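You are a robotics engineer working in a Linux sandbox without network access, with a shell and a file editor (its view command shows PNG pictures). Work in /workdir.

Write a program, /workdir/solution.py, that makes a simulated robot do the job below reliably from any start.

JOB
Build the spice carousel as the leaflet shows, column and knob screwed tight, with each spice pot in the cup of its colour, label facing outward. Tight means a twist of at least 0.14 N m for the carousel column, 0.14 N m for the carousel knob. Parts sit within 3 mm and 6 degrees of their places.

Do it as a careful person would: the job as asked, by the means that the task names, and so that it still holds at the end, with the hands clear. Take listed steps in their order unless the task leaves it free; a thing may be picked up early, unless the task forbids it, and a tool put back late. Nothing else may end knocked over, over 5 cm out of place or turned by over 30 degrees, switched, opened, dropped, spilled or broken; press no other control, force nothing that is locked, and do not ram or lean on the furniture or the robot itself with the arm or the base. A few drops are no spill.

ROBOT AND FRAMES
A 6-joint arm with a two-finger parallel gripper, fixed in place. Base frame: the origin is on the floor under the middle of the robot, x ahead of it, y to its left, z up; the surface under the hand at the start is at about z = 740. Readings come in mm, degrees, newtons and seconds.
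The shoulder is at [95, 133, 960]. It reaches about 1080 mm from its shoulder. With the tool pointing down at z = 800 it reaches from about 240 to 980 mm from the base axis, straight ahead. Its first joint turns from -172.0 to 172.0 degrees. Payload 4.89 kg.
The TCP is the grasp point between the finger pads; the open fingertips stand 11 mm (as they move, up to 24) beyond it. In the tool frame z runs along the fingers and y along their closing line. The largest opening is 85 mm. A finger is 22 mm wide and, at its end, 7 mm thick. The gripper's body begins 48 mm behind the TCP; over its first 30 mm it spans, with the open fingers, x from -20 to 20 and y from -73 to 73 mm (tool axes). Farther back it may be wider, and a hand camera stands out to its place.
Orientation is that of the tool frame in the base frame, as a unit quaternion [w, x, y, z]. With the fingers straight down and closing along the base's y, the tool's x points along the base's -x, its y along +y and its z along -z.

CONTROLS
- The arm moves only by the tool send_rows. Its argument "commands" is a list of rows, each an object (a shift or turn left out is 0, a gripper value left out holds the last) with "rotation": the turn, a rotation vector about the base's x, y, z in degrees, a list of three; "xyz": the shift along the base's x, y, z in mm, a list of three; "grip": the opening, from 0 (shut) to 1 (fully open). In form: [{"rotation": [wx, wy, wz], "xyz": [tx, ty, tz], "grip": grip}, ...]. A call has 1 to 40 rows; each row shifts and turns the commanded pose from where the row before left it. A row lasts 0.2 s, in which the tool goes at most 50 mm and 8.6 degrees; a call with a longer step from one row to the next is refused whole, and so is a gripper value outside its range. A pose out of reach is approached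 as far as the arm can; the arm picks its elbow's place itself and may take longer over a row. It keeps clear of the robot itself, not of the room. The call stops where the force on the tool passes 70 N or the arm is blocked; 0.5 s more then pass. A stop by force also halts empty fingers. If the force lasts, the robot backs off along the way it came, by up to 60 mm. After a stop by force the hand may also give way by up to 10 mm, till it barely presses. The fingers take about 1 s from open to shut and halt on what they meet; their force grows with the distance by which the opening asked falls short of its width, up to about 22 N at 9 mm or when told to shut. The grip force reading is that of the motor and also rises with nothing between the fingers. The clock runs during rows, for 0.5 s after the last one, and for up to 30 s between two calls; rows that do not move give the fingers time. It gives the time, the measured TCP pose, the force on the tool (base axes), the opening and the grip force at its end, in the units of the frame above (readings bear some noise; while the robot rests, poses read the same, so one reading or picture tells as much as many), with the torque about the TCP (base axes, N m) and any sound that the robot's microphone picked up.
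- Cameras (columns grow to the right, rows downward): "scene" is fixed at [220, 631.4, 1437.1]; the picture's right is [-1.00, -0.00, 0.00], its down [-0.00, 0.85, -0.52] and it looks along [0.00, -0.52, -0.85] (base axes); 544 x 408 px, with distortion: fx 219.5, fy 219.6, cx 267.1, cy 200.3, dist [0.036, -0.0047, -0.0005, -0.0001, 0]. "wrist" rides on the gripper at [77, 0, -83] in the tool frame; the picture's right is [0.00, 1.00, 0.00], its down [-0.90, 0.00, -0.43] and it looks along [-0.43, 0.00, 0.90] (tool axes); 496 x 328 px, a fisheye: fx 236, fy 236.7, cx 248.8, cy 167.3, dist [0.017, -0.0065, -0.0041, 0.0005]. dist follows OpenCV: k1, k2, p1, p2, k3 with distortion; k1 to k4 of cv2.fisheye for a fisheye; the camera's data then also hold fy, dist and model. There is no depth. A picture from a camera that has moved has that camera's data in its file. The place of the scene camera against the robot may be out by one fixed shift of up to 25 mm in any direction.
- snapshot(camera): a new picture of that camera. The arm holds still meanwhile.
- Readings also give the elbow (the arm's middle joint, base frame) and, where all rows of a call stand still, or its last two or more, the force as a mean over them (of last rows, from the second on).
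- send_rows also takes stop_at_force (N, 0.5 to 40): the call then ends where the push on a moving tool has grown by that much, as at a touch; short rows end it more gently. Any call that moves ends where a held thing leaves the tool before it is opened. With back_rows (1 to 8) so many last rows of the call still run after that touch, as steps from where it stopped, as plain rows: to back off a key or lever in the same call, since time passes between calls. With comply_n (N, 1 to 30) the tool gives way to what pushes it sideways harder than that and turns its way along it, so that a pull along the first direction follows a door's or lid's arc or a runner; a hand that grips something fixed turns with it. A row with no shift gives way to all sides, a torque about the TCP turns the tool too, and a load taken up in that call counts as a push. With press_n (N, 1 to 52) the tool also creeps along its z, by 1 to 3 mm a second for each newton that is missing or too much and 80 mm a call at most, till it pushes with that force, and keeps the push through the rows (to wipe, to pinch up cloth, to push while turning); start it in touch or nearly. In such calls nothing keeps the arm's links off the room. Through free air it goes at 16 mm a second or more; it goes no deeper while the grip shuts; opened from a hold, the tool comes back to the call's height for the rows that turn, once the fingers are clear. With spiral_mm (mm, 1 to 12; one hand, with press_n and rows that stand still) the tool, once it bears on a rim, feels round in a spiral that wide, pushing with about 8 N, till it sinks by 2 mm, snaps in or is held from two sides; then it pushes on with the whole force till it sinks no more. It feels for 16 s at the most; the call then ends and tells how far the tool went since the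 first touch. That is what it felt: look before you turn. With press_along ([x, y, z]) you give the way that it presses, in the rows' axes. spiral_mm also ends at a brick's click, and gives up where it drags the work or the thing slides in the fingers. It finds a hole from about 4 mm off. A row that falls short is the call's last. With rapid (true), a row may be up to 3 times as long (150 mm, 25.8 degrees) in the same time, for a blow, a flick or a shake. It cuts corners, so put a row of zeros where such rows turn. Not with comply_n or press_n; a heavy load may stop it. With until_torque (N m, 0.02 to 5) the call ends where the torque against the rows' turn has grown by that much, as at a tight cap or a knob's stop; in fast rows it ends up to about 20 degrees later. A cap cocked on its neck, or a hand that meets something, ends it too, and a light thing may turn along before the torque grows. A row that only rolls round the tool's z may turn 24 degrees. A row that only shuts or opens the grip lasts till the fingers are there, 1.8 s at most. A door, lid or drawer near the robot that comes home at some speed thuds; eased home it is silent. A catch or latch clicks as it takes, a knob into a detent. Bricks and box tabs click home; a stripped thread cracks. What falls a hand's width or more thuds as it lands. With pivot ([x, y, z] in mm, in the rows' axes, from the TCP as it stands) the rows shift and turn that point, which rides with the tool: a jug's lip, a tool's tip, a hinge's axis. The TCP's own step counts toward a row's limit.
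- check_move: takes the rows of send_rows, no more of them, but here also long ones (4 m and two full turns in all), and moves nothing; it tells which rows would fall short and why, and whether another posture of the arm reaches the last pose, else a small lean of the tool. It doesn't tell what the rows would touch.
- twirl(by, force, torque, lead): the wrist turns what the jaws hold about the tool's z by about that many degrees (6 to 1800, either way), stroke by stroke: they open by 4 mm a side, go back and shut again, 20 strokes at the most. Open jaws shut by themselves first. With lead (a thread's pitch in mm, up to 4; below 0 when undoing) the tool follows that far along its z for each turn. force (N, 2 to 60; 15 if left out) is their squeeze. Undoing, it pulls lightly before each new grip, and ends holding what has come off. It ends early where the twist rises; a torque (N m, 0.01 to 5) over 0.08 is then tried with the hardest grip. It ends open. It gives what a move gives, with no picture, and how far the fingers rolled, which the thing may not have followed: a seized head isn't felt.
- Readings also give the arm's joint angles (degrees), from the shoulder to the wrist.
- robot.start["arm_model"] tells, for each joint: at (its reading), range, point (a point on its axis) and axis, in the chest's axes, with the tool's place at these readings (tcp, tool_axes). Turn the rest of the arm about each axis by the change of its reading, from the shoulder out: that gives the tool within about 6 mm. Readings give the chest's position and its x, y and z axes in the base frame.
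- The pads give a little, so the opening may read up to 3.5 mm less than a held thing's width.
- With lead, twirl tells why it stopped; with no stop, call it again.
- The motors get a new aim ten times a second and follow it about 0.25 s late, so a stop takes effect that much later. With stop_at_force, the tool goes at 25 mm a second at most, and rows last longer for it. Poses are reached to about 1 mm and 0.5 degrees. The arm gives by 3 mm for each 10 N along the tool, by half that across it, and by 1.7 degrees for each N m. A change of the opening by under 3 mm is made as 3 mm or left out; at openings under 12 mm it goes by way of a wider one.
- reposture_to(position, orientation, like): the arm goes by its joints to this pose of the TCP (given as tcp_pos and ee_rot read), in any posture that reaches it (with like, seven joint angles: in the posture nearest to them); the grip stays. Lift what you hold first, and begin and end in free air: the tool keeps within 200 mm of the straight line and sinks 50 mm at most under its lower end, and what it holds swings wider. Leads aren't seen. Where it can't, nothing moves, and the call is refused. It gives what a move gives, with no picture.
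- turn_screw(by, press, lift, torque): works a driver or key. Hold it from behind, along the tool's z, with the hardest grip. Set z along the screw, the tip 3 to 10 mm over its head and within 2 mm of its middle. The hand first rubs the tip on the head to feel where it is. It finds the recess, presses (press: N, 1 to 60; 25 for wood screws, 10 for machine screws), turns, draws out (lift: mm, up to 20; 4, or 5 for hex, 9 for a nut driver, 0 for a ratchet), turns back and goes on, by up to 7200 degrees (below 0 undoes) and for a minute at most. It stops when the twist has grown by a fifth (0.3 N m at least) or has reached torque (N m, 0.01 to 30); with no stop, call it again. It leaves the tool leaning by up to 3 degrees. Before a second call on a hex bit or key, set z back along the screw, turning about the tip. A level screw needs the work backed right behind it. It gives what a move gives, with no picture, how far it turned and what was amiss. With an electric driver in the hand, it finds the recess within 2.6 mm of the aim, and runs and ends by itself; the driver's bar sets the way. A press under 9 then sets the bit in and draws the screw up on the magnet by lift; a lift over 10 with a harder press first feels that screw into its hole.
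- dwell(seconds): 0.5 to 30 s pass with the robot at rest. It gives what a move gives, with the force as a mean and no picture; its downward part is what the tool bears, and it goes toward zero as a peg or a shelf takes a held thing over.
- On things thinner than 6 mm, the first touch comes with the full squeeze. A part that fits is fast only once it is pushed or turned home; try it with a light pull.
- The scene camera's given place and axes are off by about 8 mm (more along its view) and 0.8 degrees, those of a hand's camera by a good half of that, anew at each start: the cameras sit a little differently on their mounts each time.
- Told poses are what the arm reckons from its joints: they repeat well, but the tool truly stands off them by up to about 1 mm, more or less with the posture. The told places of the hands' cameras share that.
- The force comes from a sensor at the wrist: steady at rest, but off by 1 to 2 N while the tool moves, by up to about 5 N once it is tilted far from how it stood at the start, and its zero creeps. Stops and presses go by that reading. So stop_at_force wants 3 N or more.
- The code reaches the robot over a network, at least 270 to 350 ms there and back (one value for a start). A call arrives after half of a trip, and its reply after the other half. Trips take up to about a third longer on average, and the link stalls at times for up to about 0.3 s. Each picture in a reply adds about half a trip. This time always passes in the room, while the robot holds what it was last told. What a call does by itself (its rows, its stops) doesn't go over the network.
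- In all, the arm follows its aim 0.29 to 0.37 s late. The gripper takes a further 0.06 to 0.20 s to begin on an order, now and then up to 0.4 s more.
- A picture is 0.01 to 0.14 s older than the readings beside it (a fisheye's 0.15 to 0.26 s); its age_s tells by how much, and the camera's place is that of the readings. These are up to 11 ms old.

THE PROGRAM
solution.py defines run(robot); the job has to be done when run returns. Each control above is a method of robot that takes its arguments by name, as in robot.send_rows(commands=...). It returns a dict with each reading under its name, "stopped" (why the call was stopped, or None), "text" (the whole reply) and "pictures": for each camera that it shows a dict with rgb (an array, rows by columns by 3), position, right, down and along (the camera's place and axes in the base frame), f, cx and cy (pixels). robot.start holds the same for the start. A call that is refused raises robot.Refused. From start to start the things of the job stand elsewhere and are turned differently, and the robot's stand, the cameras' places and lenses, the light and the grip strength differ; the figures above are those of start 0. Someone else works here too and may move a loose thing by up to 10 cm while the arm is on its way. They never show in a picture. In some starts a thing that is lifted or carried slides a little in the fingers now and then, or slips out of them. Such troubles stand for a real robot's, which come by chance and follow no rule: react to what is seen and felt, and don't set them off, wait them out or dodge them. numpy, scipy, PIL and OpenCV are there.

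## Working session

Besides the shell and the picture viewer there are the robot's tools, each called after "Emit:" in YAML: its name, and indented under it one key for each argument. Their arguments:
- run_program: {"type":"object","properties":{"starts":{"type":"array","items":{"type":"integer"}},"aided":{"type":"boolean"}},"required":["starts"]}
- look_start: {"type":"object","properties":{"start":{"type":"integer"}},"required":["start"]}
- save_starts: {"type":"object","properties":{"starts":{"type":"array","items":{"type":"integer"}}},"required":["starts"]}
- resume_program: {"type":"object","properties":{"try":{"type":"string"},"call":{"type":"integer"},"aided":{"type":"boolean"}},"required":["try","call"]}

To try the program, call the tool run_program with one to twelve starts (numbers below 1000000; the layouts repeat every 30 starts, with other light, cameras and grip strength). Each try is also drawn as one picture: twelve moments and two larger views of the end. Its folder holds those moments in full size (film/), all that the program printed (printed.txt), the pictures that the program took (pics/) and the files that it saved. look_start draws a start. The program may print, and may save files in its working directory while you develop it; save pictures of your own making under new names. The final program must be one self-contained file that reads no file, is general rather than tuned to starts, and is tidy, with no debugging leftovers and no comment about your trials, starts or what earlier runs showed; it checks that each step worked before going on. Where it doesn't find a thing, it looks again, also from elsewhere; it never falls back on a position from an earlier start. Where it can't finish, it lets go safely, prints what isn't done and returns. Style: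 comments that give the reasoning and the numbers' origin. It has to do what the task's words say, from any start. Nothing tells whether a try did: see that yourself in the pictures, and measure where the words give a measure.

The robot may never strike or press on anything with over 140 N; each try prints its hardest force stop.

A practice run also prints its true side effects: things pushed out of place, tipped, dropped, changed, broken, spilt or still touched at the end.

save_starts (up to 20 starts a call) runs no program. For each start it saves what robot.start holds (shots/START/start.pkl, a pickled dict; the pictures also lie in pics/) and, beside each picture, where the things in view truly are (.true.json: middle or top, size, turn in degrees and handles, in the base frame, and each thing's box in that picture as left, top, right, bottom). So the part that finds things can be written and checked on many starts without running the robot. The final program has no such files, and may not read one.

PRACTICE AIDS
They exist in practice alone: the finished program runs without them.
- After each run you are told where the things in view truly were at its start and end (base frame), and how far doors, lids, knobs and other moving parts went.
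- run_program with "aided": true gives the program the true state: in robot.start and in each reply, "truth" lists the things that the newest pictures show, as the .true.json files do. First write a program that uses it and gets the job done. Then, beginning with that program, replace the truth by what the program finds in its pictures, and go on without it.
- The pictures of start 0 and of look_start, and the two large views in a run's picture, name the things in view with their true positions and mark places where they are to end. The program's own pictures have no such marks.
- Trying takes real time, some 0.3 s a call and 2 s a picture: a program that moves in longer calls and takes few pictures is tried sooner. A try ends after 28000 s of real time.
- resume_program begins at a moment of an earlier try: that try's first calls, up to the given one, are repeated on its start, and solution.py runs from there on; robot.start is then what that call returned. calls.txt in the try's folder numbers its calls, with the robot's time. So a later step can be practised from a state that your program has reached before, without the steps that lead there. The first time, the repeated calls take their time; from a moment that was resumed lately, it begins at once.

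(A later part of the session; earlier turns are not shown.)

```bash
cd /workdir; cut -c1-230 runs/015_start34/log.txt | tail -n +28 | head -70
```

```text
[28 59]    send_rows 9  [686.7, 358.1, 1054.6] F [-0.1, -0.3, -0.5] Tz 0.0 w 85.2  ['mean force: [0.32, -0.58, -0.19]']
[29 59]   snap 14
[30 62]    send_rows 9  [853.4, 186.4, 1054.4] F [-0.5, -0.9, 0.0] Tz 0.01 w 85.2  ['mean force: [-0.18, -1.16, 0.3]']
[31 62]   snap 15
[32 76]    send_rows 11  [652.7, 11.2, 862.9] F [0.5, 0.2, 0.2] Tz 0.01 w 85.2  ['mean force: [0.43, -0.63, -0.25]']
[33 82]    send_rows 21 {'stop_at_force': 5} [653.0, 11.1, 762.7] F [-0.2, -0.9, 1.1] Tz 0.01 w 85.2  
[34 86]    send_rows 25 {'stop_at_force': 4} [652.7, 11.3, 751.3] F [0.1, -1.3, 1.3] Tz 0.02 w 85.2 stopped in row 15: the force on the tool changed by as much as was asked; the commanded pose now lies on the row's line, as far al
[35 87]    send_rows 4  [652.2, 11.2, 862.8] F [0.1, -0.9, -0.9] Tz 0.0 w 85.2  
[35 87] survey  ->   table 740.3 cal [1.4 0.7 0.5] cpu 15.1
[36 92]    send_rows 13  [492.2, 371.0, 1039.9] F [0.4, -1.4, 0.1] Tz 0.02 w 85.2  ['mean force: [-0.08, -0.49, 0.31]']
[37 92]   snap 16
[37 92] track_carousel  -> True  true [491.0, 371.0, 773.0] yaw -45.0 tilt 0 | est-true [1.1, -0.1, 0.3] dyaw 135.0 tilt 0.0 cpu 0.0
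[38 94]    send_rows 6  [492.1, 370.9, 909.8] F [-0.3, -0.2, 0.1] Tz 0.0 w 85.2  ['mean force: [0.31, -0.25, -0.37]']
[39 94]   snap 17
[39 94] track_carousel  -> True  true [491.0, 371.0, 773.0] yaw -45.0 tilt 0 | est-true [1.2, 0.3, 0.3] dyaw 135.0 tilt 0.0 cpu 0.0
[40 99]    send_rows 13  [233.8, 702.8, 854.8] F [-0.4, -0.6, 0.2] Tz 0.01 w 50.4  ['mean force: [-0.56, -0.03, 0.31]']
[41 99]   snap 18
[41 99] measure first bearing -> True true [233.0, 703.0, 744.0] yaw 60.0 tilt 0 | est-true [0.7, 0.7, 0.8] dyaw 30.0 tilt 0.0  cpu 0.0
[42 102]    send_rows 4  [233.4, 703.4, 780.4] F [0.5, -0.3, 0.7] Tz 0.01 w 50.4  
[43 104]    send_rows 5 {'stop_at_force': 5} [233.7, 703.5, 765.7] F [0.1, -0.3, 0.4] Tz 0.02 w 50.4  
[44 105]    send_rows 2  [233.7, 703.5, 766.0] F [0.0, -0.4, 1.0] Tz 0.01 w 36.0  ['mean force: [0.03, -0.48, 0.78]']
[45 108]    send_rows 7  [233.8, 703.3, 855.2] F [0.1, -1.1, -0.5] Tz 0.01 w 36.0  
[46 112]    send_rows 18  [491.8, 370.4, 846.7] F [-0.3, -0.6, -0.5] Tz 0.01 w 36.0  
[47 112]   snap 19
[47 112] measure_load first bearing -> [0.83, 0.84] true [491.0, 370.0, 826.0] yaw 13.0 tilt 0 | est-true [1.4, 0.8, 0.0] dyaw 30.0 tilt 0.1  cpu 0.0
[47 112] track_carousel  -> True  true [491.0, 371.0, 773.0] yaw -45.0 tilt 0 | est-true [1.2, 0.2, 0.3] dyaw 135.0 tilt 0.0 cpu 0.0
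[48 114]    send_rows 2  [491.8, 370.5, 837.5] F [-0.7, -0.5, -0.4] Tz 0.01 w 36.0  
[49 118]    send_rows 33 {'stop_at_force': 4} [491.8, 370.7, 813.2] F [0.6, -0.2, -0.6] Tz 0.01 w 36.0 stopped in row 16: the force on the tool changed by as much as was asked; the commanded pose now lies on the row's line, as far
[50 128]    send_rows 5 {'press_n': 8, 'spiral_mm': 3, 'press_along': [0, 0, -1]} [491.8, 372.0, 779.4] F [0.7, -1.6, -0.1] Tz 0.0 w 36.0 stopped in row 5: it sank and bears again, or is held from two sides; the commanded pose is 
[50 128] lower_onto first bearing -> True true [491.0, 372.0, 759.0] yaw 13.0 tilt 0 | est-true [1.4, -1.2, 67.0] dyaw 30.0 tilt 0.1  cpu 0.0
[51 130]    send_rows 2  [491.8, 371.9, 779.4] F [0.5, -0.8, 0.4] Tz 0.0 w 49.6  ['mean force: [0.35, -0.82, 0.4]']
[52 132]    send_rows 6  [491.6, 372.7, 869.0] F [0.3, -0.8, -0.1] Tz 0.0 w 49.6  
[53 132]   snap 20
[53 132] track_carousel  -> True  true [491.0, 371.0, 773.0] yaw -45.0 tilt 0 | est-true [0.9, 0.0, 0.3] dyaw 135.0 tilt 0.0 cpu 0.0
[53 132] placing_error first bearing -> [0.71, 0.0] true [491.0, 372.0, 758.0] yaw 13.0 tilt 0 | est-true [0.9, -1.0, 0.8] dyaw 29.7 tilt 0.0  cpu 0.0
[53 132] PRINT first bearing: 0.7 mm from its place
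[53 132] mount first bearing ->  true [491.0, 372.0, 758.0] yaw 13.0 tilt 0 | est-true [0.9, -1.0, 0.8] dyaw 29.7 tilt 0.0  cpu 0.9
[54 136]    send_rows 9  [262.2, 416.6, 862.5] F [1.2, -0.1, 0.5] Tz 0.01 w 45.6  ['mean force: [0.08, -0.2, 0.52]']
[55 136]   snap 21
[55 136] measure black wheel -> True true [262.0, 417.0, 755.0] yaw -67.0 tilt 0 | est-true [0.0, -0.0, 0.3] dyaw 0.2 tilt 0.0  cpu 0.1
[56 138]    send_rows 4  [261.7, 417.2, 802.4] F [0.5, -0.2, 0.2] Tz 0.01 w 45.6  
[57 141]    send_rows 9 {'stop_at_force': 5} [262.1, 417.7, 772.2] F [0.4, -0.9, -0.2] Tz 0.01 w 45.6  
[58 143]    send_rows 2  [262.1, 417.8, 772.3] F [0.2, -0.9, 0.1] Tz -0.01 w 32.0  ['mean force: [0.46, -0.91, 0.11]']
[59 146]    send_rows 8  [261.8, 417.4, 862.4] F [0.7, -0.6, -1.1] Tz 0.0 w 32.0  
[60 149]    send_rows 11  [492.3, 371.9, 853.9] F [0.5, -0.8, -0.7] Tz 0.02 w 32.0  
[61 149]   snap 22
[61 149] measure_load black wheel -> [0.78, 0.77] true [491.0, 371.0, 836.0] yaw -92.0 tilt 0 | est-true [1.0, 0.8, 1.1] dyaw 0.1 tilt 0.0  cpu 0.8
[62 152]    send_rows 2  [492.2, 370.9, 844.0] F [0.2, -0.6, -1.7] Tz 0.01 w 32.0  
[63 158]    send_rows 28 {'stop_at_force': 4} [492.5, 371.5, 795.2] F [0.2, -1.3, -0.6] Tz 0.0 w 32.0 stopped in row 28: the force on the tool changed by as much as was asked; the commanded pose now lies on the row's line, as far 
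[63 158] lower_onto black wheel -> True true [492.0, 371.0, 778.0] yaw -92.0 tilt 0 | est-true [-0.0, 0.8, 59.1] dyaw 0.1 tilt 0.0  cpu 0.0
[64 160]    send_rows 2  [492.5, 371.5, 795.2] F [0.2, -1.0, -0.4] Tz 0.01 w 46.4  ['mean force: [0.22, -1.01, -0.39]']
[65 162]    send_rows 6  [492.5, 371.6, 885.2] F [-0.5, -0.7, 0.1] Tz 0.0 w 46.4  
[66 162]   snap 23
[66 162] track_carousel  -> True  true [492.0, 371.0, 778.0] yaw -92.0 tilt 0 | est-true [0.2, 0.2, 0.3] dyaw -0.5 tilt 0.0 cpu 0.1
[66 162] placing_error black wheel -> [0.35, 0.0] true [492.0, 371.0, 778.0] yaw -92.0 tilt 0 | est-true [0.2, 0.2, 0.3] dyaw -0.5 tilt 0.0  cpu 0.1
[66 162] PRINT black wheel: 0.3 mm from its place
[66 162] mount black wheel ->  true [492.0, 371.0, 778.0] yaw -92.0 tilt 0 | est-true [0.2, 0.2, 0.3] dyaw -0.5 tilt 0.0  cpu 1.7
[67 166]    send_rows 8  [650.9, 271.3, 910.8] F [-0.1, 0.0, -0.5] Tz 0.0 w 42.4  ['mean force: [0.37, -0.5, -0.24]']
[68 166]   snap 24
[68 166] measure column -> True true [650.0, 272.0, 801.0] yaw -29.0 tilt 0 | est-true [0.3, -0.3, 0.8] dyaw 119.0 tilt 0.0  cpu 0.0
[69 168]    send_rows 2  [649.8, 271.4, 896.3] F [0.7, -0.6, 0.0] Tz 0.01 w 42.4  
[70 173]    send_rows 20 {'stop_at_force': 5} [650.3, 271.9, 821.8] F [0.7, -0.1, -0.5] Tz 0.01 w 42.4  
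[71 175]    send_rows 2  [650.3, 271.9, 821.9] F [0.7, -0.3, -0.1] Tz 0.02 w 26.0  ['mean force: [0.51, -0.2, -0.27]']
[72 177]    send_rows 7  [649.7, 271.8, 911.8] F [0.5, -0.7, -1.7] Tz -0.01 w 26.0  
[73 180]    send_rows 10  [492.4, 371.2, 902.5] F [0.7, -0.2, -1.1] Tz 0.02 w 26.0  
[74 180]   snap 25
[74 180] measure_load column -> [0.6, 0.6] true [492.0, 371.0, 882.0] yaw -31.0 tilt 1 | est-true [1.5, 0.7, 0.5] dyaw 119.0 tilt 0.1  cpu 0.1
[74 180] track_carousel  -> True  true [492.0, 371.0, 778.0] yaw -92.0 tilt 0 | est-true [0.2, 0.1, 0.3] dyaw -0.5 tilt 0.3 cpu 0.1
[75 182]    send_rows 2  [491.3, 370.4, 894.2] F [0.0, -1.4, -0.4] Tz 0.01 w 26.0  
[76 185]    send_rows 10 {'stop_at_force': 4} [491.8, 371.3, 880.9] F [1.6, 2.4, -2.6] Tz 0.03 w 26.0 stopped in row 9: the force on the tool changed by as much as was asked; the commanded pose now lies on the row's line, as far a
```

```bash
cd /workdir; cut -c1-420 runs/015_start34/log.txt | tail -n +97 | head -32
```

```text
[76 185]    send_rows 10 {'stop_at_force': 4} [491.8, 371.3, 880.9] F [1.6, 2.4, -2.6] Tz 0.03 w 26.0 stopped in row 9: the force on the tool changed by as much as was asked; the commanded pose now lies on the row's line, as far along as the tool got 
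[76 185] lower_onto column -> True true [491.0, 371.0, 861.0] yaw -32.0 tilt 0 | est-true [2.5, 0.7, 21.5] dyaw 120.0 tilt 0.1  cpu 0.0
[77 250]    twirl 0 {'by': 1800, 'force': 20, 'torque': 0.28, 'lead': 1.25} [491.3, 371.2, 878.5] F [0.3, -1.1, 0.3] Tz 0.0 w 39.2  ['mean force: [0.19, -0.98, 0.25]', 'fingers rolled: 1060.0', 'strokes: 7']
[78 306]    twirl 0 {'by': 1800, 'force': 20, 'torque': 0.28, 'lead': 1.25} [491.0, 371.1, 877.7] F [0.8, -1.7, 0.6] Tz 0.0 w 39.2 the twist at the wrist rose to the torque asked for ['mean force: [0.81, -1.55, 0.54]', 'fingers rolled: 380.0', 'strokes: 6']
[79 307]    send_rows 2  [491.0, 371.2, 877.7] F [0.7, -1.6, 0.7] Tz 0.0 w 26.0  ['mean force: [0.6, -1.54, 0.69]']
[80 308]    send_rows 10 {'until_torque': 0.22400000000000003} [490.9, 371.1, 877.7] F [0.0, -0.2, -0.5] Tz -0.21 w 26.0 stopped in row 3: the torque grew by the amount asked; the commanded pose is now the measured one 
[81 322]    twirl 0 {'by': 1800, 'force': 20, 'torque': 0.28, 'lead': 1.25} [491.1, 371.2, 877.7] F [-0.1, -1.3, -0.2] Tz 0.0 w 38.8 the twist at the wrist rose to the torque asked for ['mean force: [-0.06, -0.89, -0.22]', 'fingers rolled: 11.0', 'strokes: 2']
[82 324]    send_rows 2  [491.1, 371.2, 877.8] F [-0.1, -0.9, -0.2] Tz -0.01 w 25.6  ['mean force: [-0.07, -0.9, -0.2]']
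[83 325]    send_rows 10 {'until_torque': 0.22400000000000003} [491.1, 371.2, 877.8] F [0.2, -1.5, 0.4] Tz -0.22 w 25.6 stopped in row 2: the torque grew by the amount asked; the commanded pose is now the measured one 
[84 337]    twirl 0 {'by': 1800, 'force': 20, 'torque': 0.28, 'lead': 1.25} [491.2, 371.2, 877.8] F [0.2, -0.7, 0.0] Tz -0.01 w 39.2 the twist at the wrist rose to the torque asked for ['mean force: [0.31, -0.7, 0.01]', 'fingers rolled: 0.0', 'strokes: 2']
[85 339]    send_rows 2  [491.2, 371.2, 877.8] F [0.3, -0.6, 0.1] Tz -0.03 w 25.6  ['mean force: [0.25, -0.65, 0.06]']
[86 341]    send_rows 10 {'until_torque': 0.22400000000000003} [491.2, 371.2, 877.8] F [0.0, -0.2, 0.4] Tz -0.15 w 25.6 stopped in row 2: the torque grew by the amount asked; the commanded pose is now the measured one 
[86 341] PRINT column: the column does not come tight.
[87 345]    send_rows 16  [231.8, 411.9, 868.8] F [-6.4, -10.5, 38.0] Tz -0.01 w 25.6  
[88 346]    send_rows 2  [232.1, 412.3, 869.2] F [-1.7, -5.4, -10.4] Tz 0.0 w 25.6 stopped in row 2: the force on the tool passed its limit at 98 N (the readings are from after the stop); the commanded pose is now the measured one ['stops so far: 1, the hardest at 98 N']
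[88 346] PRINT column: the arm stopped on its way (stopped in row 2: the force on the tool passed its limit at 98 N (the readings are from after the stop); the commanded pose is now the measured one).
[89 348]    send_rows 2  [232.2, 412.5, 868.9] F [-5.2, -10.2, 43.0] Tz 0.01 w 25.6  ['stops so far: 1, the hardest at 98 N']
[90 349]    send_rows 2  [232.2, 412.5, 868.8] F [-1.1, -5.5, 24.4] Tz 0.05 w 25.6 stopped in row 2: the force on the tool passed its limit at 99 N (the readings are from after the stop); the commanded pose is now the measured one ['stops so far: 2, the hardest at 99 N']
[90 349] PRINT column: the arm stopped on its way (stopped in row 2: the force on the tool passed its limit at 99 N (the readings are from after the stop); the commanded pose is now the measured one).
[91 350]    send_rows 2  [232.6, 413.0, 868.9] F [-8.8, -14.8, 47.8] Tz -0.01 w 25.6  ['stops so far: 2, the hardest at 99 N']
[92 352]    send_rows 2  [232.7, 413.6, 869.1] F [-0.2, -2.5, -14.7] Tz 0.01 w 25.6 stopped in row 2: the force on the tool passed its limit at 84 N (the readings are from after the stop); the commanded pose is now the measured one ['stops so far: 3, the hardest at 99 N']
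[92 352] PRINT column: the arm stopped on its way (stopped in row 2: the force on the tool passed its limit at 84 N (the readings are from after the stop); the commanded pose is now the measured one).
[93 353]    send_rows 2  [232.8, 413.5, 868.8] F [-6.8, -8.5, 44.3] Tz 0.06 w 25.6  ['stops so far: 3, the hardest at 99 N']
[94 354]    send_rows 2  [232.8, 413.9, 869.1] F [-0.5, -4.4, -13.5] Tz -0.01 w 25.6 stopped in row 2: the force on the tool passed its limit at 92 N (the readings are from after the stop); the commanded pose is now the measured one ['stops so far: 4, the hardest at 99 N']
[94 354] PRINT column: the arm stopped on its way (stopped in row 2: the force on the tool passed its limit at 92 N (the readings are from after the stop); the commanded pose is now the measured one).
[95 356]    send_rows 2  [233.0, 413.8, 868.8] F [-4.4, -7.0, 43.2] Tz -0.02 w 25.6  ['stops so far: 4, the hardest at 99 N']
[96 357]    send_rows 2  [233.1, 414.1, 869.1] F [-0.9, -3.1, -15.1] Tz -0.02 w 25.6 stopped in row 2: the force on the tool passed its limit at 95 N (the readings are from after the stop); the commanded pose is now the measured one ['stops so far: 5, the hardest at 99 N']
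[96 357] PRINT column: the arm stopped on its way (stopped in row 2: the force on the tool passed its limit at 95 N (the readings are from after the stop); the commanded pose is now the measured one).
[96 357] PRINT Not done: the arm stopped on its way (stopped in row 2: the force on the tool passed its limit at 95 N (the readings are from after the stop); the commanded pose is now the measured one)
[97 357]   snap 26
[98 357]   snap 27
[98 357] [{'name': 'carousel base', 'centre': [229.0, 414.0, 773.0], 'size': [160.0, 160.0, 66.0], 'yaw': -47.0, 'tilt': 0, 'foot_top_z': [740.0, 806.0]}, {'name': 'black carousel wheel', 'centre': [229.0, 414.0, 778.0], 'size': [194.0, 194.0, 30.0], 'yaw': -94.0, 'tilt': 0, 'foot_top_z': [763.0, 793.0]}, {'name': 'chilli pot', 'centre': [334.0, 579.0, 777.0], 'size': [44.0, 44.0, 74.0], 'yaw': 48.0, 'tilt': 0, 'foot
```

View /workdir/runs/015_start34/film.png

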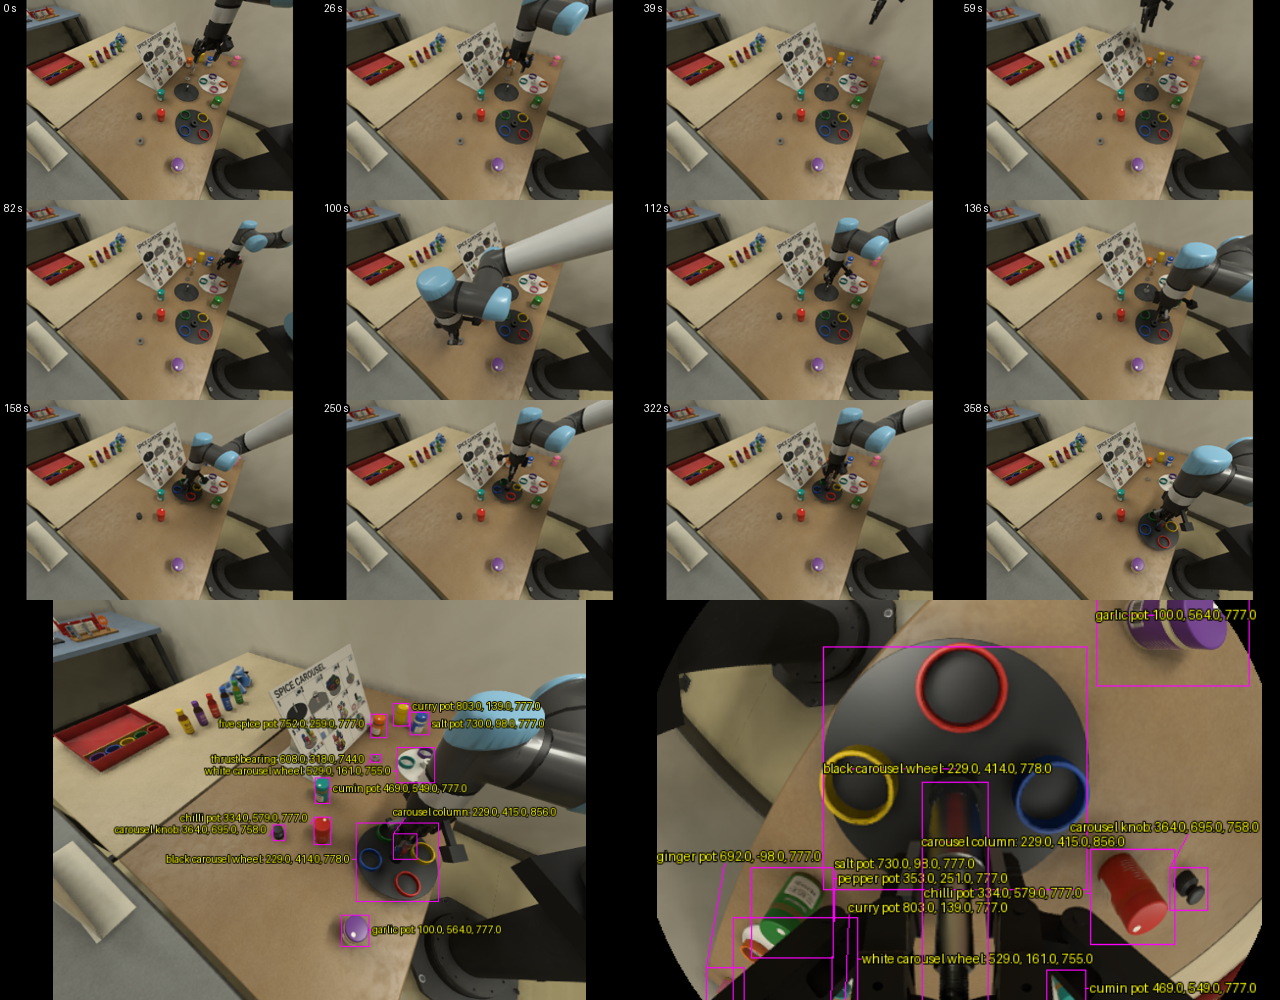

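```bash
cd /workdir; wc -l src/*; cat src/a_head.py src/b_arm.py
```

```text
   95 src/a_head.py
  125 src/b_arm.py
  167 src/c_shapes.py
  239 src/d_vision.py
   96 src/e_finding.py
  251 src/f_scene.py
  113 src/g_plan.py
  350 src/h_job.py
   83 src/z_dev.py
 1519 total
"""Builds the spice carousel with one arm and its wrist camera.

The order is the leaflet's: bearing, black wheel, column, lower pots, bearing,
white wheel, knob, upper pots.  Every part is modelled as a few cylinders.  The
one model serves to measure the part (its outline is fitted to the edges in the
pictures) and to keep the hand clear of it.  Each part is looked at just before
it is taken, again in the hand, and once more in its place.

Units are mm, degrees, newtons and pixels.  A pose is a 4 x 4 matrix.
"""
import copy
import itertools
import math
from collections import namedtuple

import cv2
import numpy as np
from scipy.optimize import linear_sum_assignment
from scipy.spatial.transform import Rotation

UP = np.array([0.0, 0.0, 1.0])


class Trouble(Exception):
    """A step went wrong in a way that another look and another attempt may mend."""


# ---------------------------------------------------------------- geometry

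def norm(v):
    return np.linalg.norm(v, axis=-1)


def unit(v):
    return v / (norm(v)[..., None] + 1e-12)


def wrap(angle):
    return (angle + 180) % 360 - 180


def bearing_of(v):
    """The compass angle of a vector, from the base's x towards its y."""
    return np.degrees(np.arctan2(v[..., 1], v[..., 0]))


def heading(angle):
    a = np.radians(angle)
    return np.stack([np.cos(a), np.sin(a), 0 * a], -1)


def pose(position=(0, 0, 0), turn=(0, 0, 0)):
    T = np.eye(4)
    T[:3, :3] = Rotation.from_rotvec(turn, degrees=True).as_matrix()
    T[:3, 3] = position
    return T


def spun(angle):
    return pose(turn=(0, 0, angle))


def shifted(T, by):
    T = T.copy()
    T[..., :3, 3] += by
    return T


def backed(T, distance):
    """The hand's pose drawn back along its fingers."""
    return shifted(T, -distance * T[..., :3, 2])


def inverse(T):
    return np.linalg.inv(T)


def apply(T, points):
    return points @ np.swapaxes(T[..., :3, :3], -1, -2) + (T[..., None, :3, 3] if T.ndim > 2 else T[:3, 3])


def turn_between(A, B):
    """The rotation vector about the base's axes that takes pose A to pose B."""
    return Rotation.from_matrix(B[..., :3, :3] @ np.swapaxes(A[..., :3, :3], -1, -2)).as_rotvec(degrees=True)


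def tilt_of(T):
    return math.degrees(math.acos(np.clip(T[2, 2], -1, 1)))


def hand_pose(position, yaw, pitch=0):
    """Fingers down, camera on the side opposite to `yaw`; `pitch` leans the fingertips towards `yaw`."""
    return pose(position, (0, 0, yaw)) @ pose(turn=(0, 180 - pitch, 0))


# ---------------------------------------------------------------- the arm

# Link lengths, read from robot.start["arm_model"].
SHOULDER = np.array([60.0, 0.0, 960.0])
UPPER_ARM, FOREARM, SIDE_STEP, WRIST_STEP, TOOL_LENGTH = 425, 392, 134, 100, 242
FULL_OPENING = 85


def posture(position, tool_z):
    """The arm's shape for a tool position and direction (arrays of them, too).

    Returns the tool's axes with the last joint at zero, three points along the
    wrist, and whether the arm can stand so.
    """
    wrist = position - TOOL_LENGTH * tool_z
    w = wrist - SHOULDER
    radius = norm(w[..., :2])
    first = bearing_of(w) - np.degrees(np.arcsin(np.minimum(SIDE_STEP / radius, 1)))
    side = heading(first + 90)
    back = unit(np.cross(side, tool_z))
    knuckle = wrist + WRIST_STEP * back
    forearm_end = knuckle - SIDE_STEP * side
    span = forearm_end - SHOULDER
    stretch = norm(span)
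    bend = (UPPER_ARM ** 2 + stretch ** 2 - FOREARM ** 2) / (2 * UPPER_ARM * stretch)
    second = 90 - np.degrees(np.arcsin(span[..., 2] / stretch) + np.arccos(np.minimum(bend, 1)))
    # check_move reports the robot's own body where the wrist comes within 280 mm of the first
    # axis, and where the upper arm leans back by over 10 to 18 degrees while turned to the left.
    possible = ((stretch < UPPER_ARM + FOREARM - 8) & (radius > 290)
                & (second > np.interp(first, [20, 40, 85], [-28, -15, -8])))
    axes = np.stack([back, np.cross(tool_z, back), tool_z], -1)
    return axes, np.stack([wrist, knuckle, forearm_end], -2), possible


def last_joint(T):
    axes = posture(T[..., :3, 3], T[..., :3, 2])[0]
    return bearing_of(np.einsum('...ij,...i->...j', axes, T[..., :3, 0]))


def reachable(T):
    return posture(T[..., :3, 3], T[..., :3, 2])[2] & (abs(last_joint(T)) < 171)


def posed(position, tool_z, roll):
    """The pose (or poses) with that position, direction of the fingers and angle of the last joint."""
    T = np.tile(np.eye(4), position.shape[:-1] + (1, 1))
    T[..., :3, 3] = position
    T[..., :3, :3] = posture(position, tool_z)[0] @ Rotation.from_rotvec(roll * UP, degrees=True).as_matrix()
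    return T


def between(A, B, step, turn_step=7.0):
    """Poses from A (left out) to B on a straight line.

    The last joint is interpolated rather than the orientation, so the wrist
    never tries the way round that lies beyond its stop.
    """
    rolls = last_joint(A), last_joint(B)
    count = max(1, math.ceil(norm(B[:3, 3] - A[:3, 3]) / step))
    while True:
        s = np.linspace(0, 1, count + 1)[:, None]
        T = posed(A[:3, 3] + s * (B[:3, 3] - A[:3, 3]), unit(A[:3, 2] + s * (B[:3, 2] - A[:3, 2])),
                  rolls[0] + s * (rolls[1] - rolls[0]))
        largest = norm(turn_between(T[:-1], T[1:])).max()
        if largest <= turn_step:
            return T[1:]
        count = max(count + 1, math.ceil(count * largest / turn_step))


class Arm:
    """Turns poses into rows, and keeps the newest readings."""

    def __init__(self, robot):
        self.robot = robot
        self.note(robot.start)

    def note(self, reading):
        """Takes in a reply.  The next rows start from the pose that it tells."""
        self.reading = reading
        self.pose = pose(reading['tcp_pos'])
        self.pose[:3, :3] = Rotation.from_quat(np.roll(reading['ee_rot'], -1)).as_matrix()
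        self.aim = self.pose
        self.width = reading['width']
        return reading

    def send(self, rows, **options):
        return self.note(self.robot.send_rows(commands=rows, **options))

    def follow(self, corners, step=45, opening=None, **options):
        """Goes through the poses in straight lines.  Returns why it stopped short, or None."""
        rows, here = [], self.aim
        for corner in corners:
            for T in between(here, corner, step):
                rows.append({'xyz': (T[:3, 3] - here[:3, 3]).tolist(), 'rotation': turn_between(here, T).tolist()})
                here = T
            rows.append({})     # a still row keeps the corner sharp and lets the arm settle
        if opening is not None:
            rows[0]['grip'] = opening / FULL_OPENING
        for first in range(0, len(rows), 40):
            reading = self.send(rows[first:first + 40], **options)
            if reading['stopped']:
                return reading['stopped']
            if 'out of reach' in reading['text']:
                return 'out of reach'
        # A move ends some 0.3 mm off at random, while the commanded pose stays true.  So a small
        # miss is mostly noise and only a share of it is booked as an error of the aim.
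        miss, twist = self.pose[:3, 3] - here[:3, 3], turn_between(here, self.pose)
        if norm(miss) < 1.5 and norm(twist) < 1:
            self.aim = pose(here[:3, 3] + 0.3 * miss, 0.3 * twist) @ shifted(here, -here[:3, 3])
        return None

    def move(self, corners, **options):
        """A move through free air, which has to arrive."""
        stop = self.follow(corners, **options)
        if not stop and norm(self.pose[:3, 3] - corners[-1][:3, 3]) > 1.2:
            stop = self.follow(corners[-1:], **options)
        if stop:
            raise Trouble(f'the arm stopped on its way ({stop})')

    def grip(self, opening):
        aim = self.aim
        self.send([{'grip': opening / FULL_OPENING}, {}])
        self.aim = aim
```

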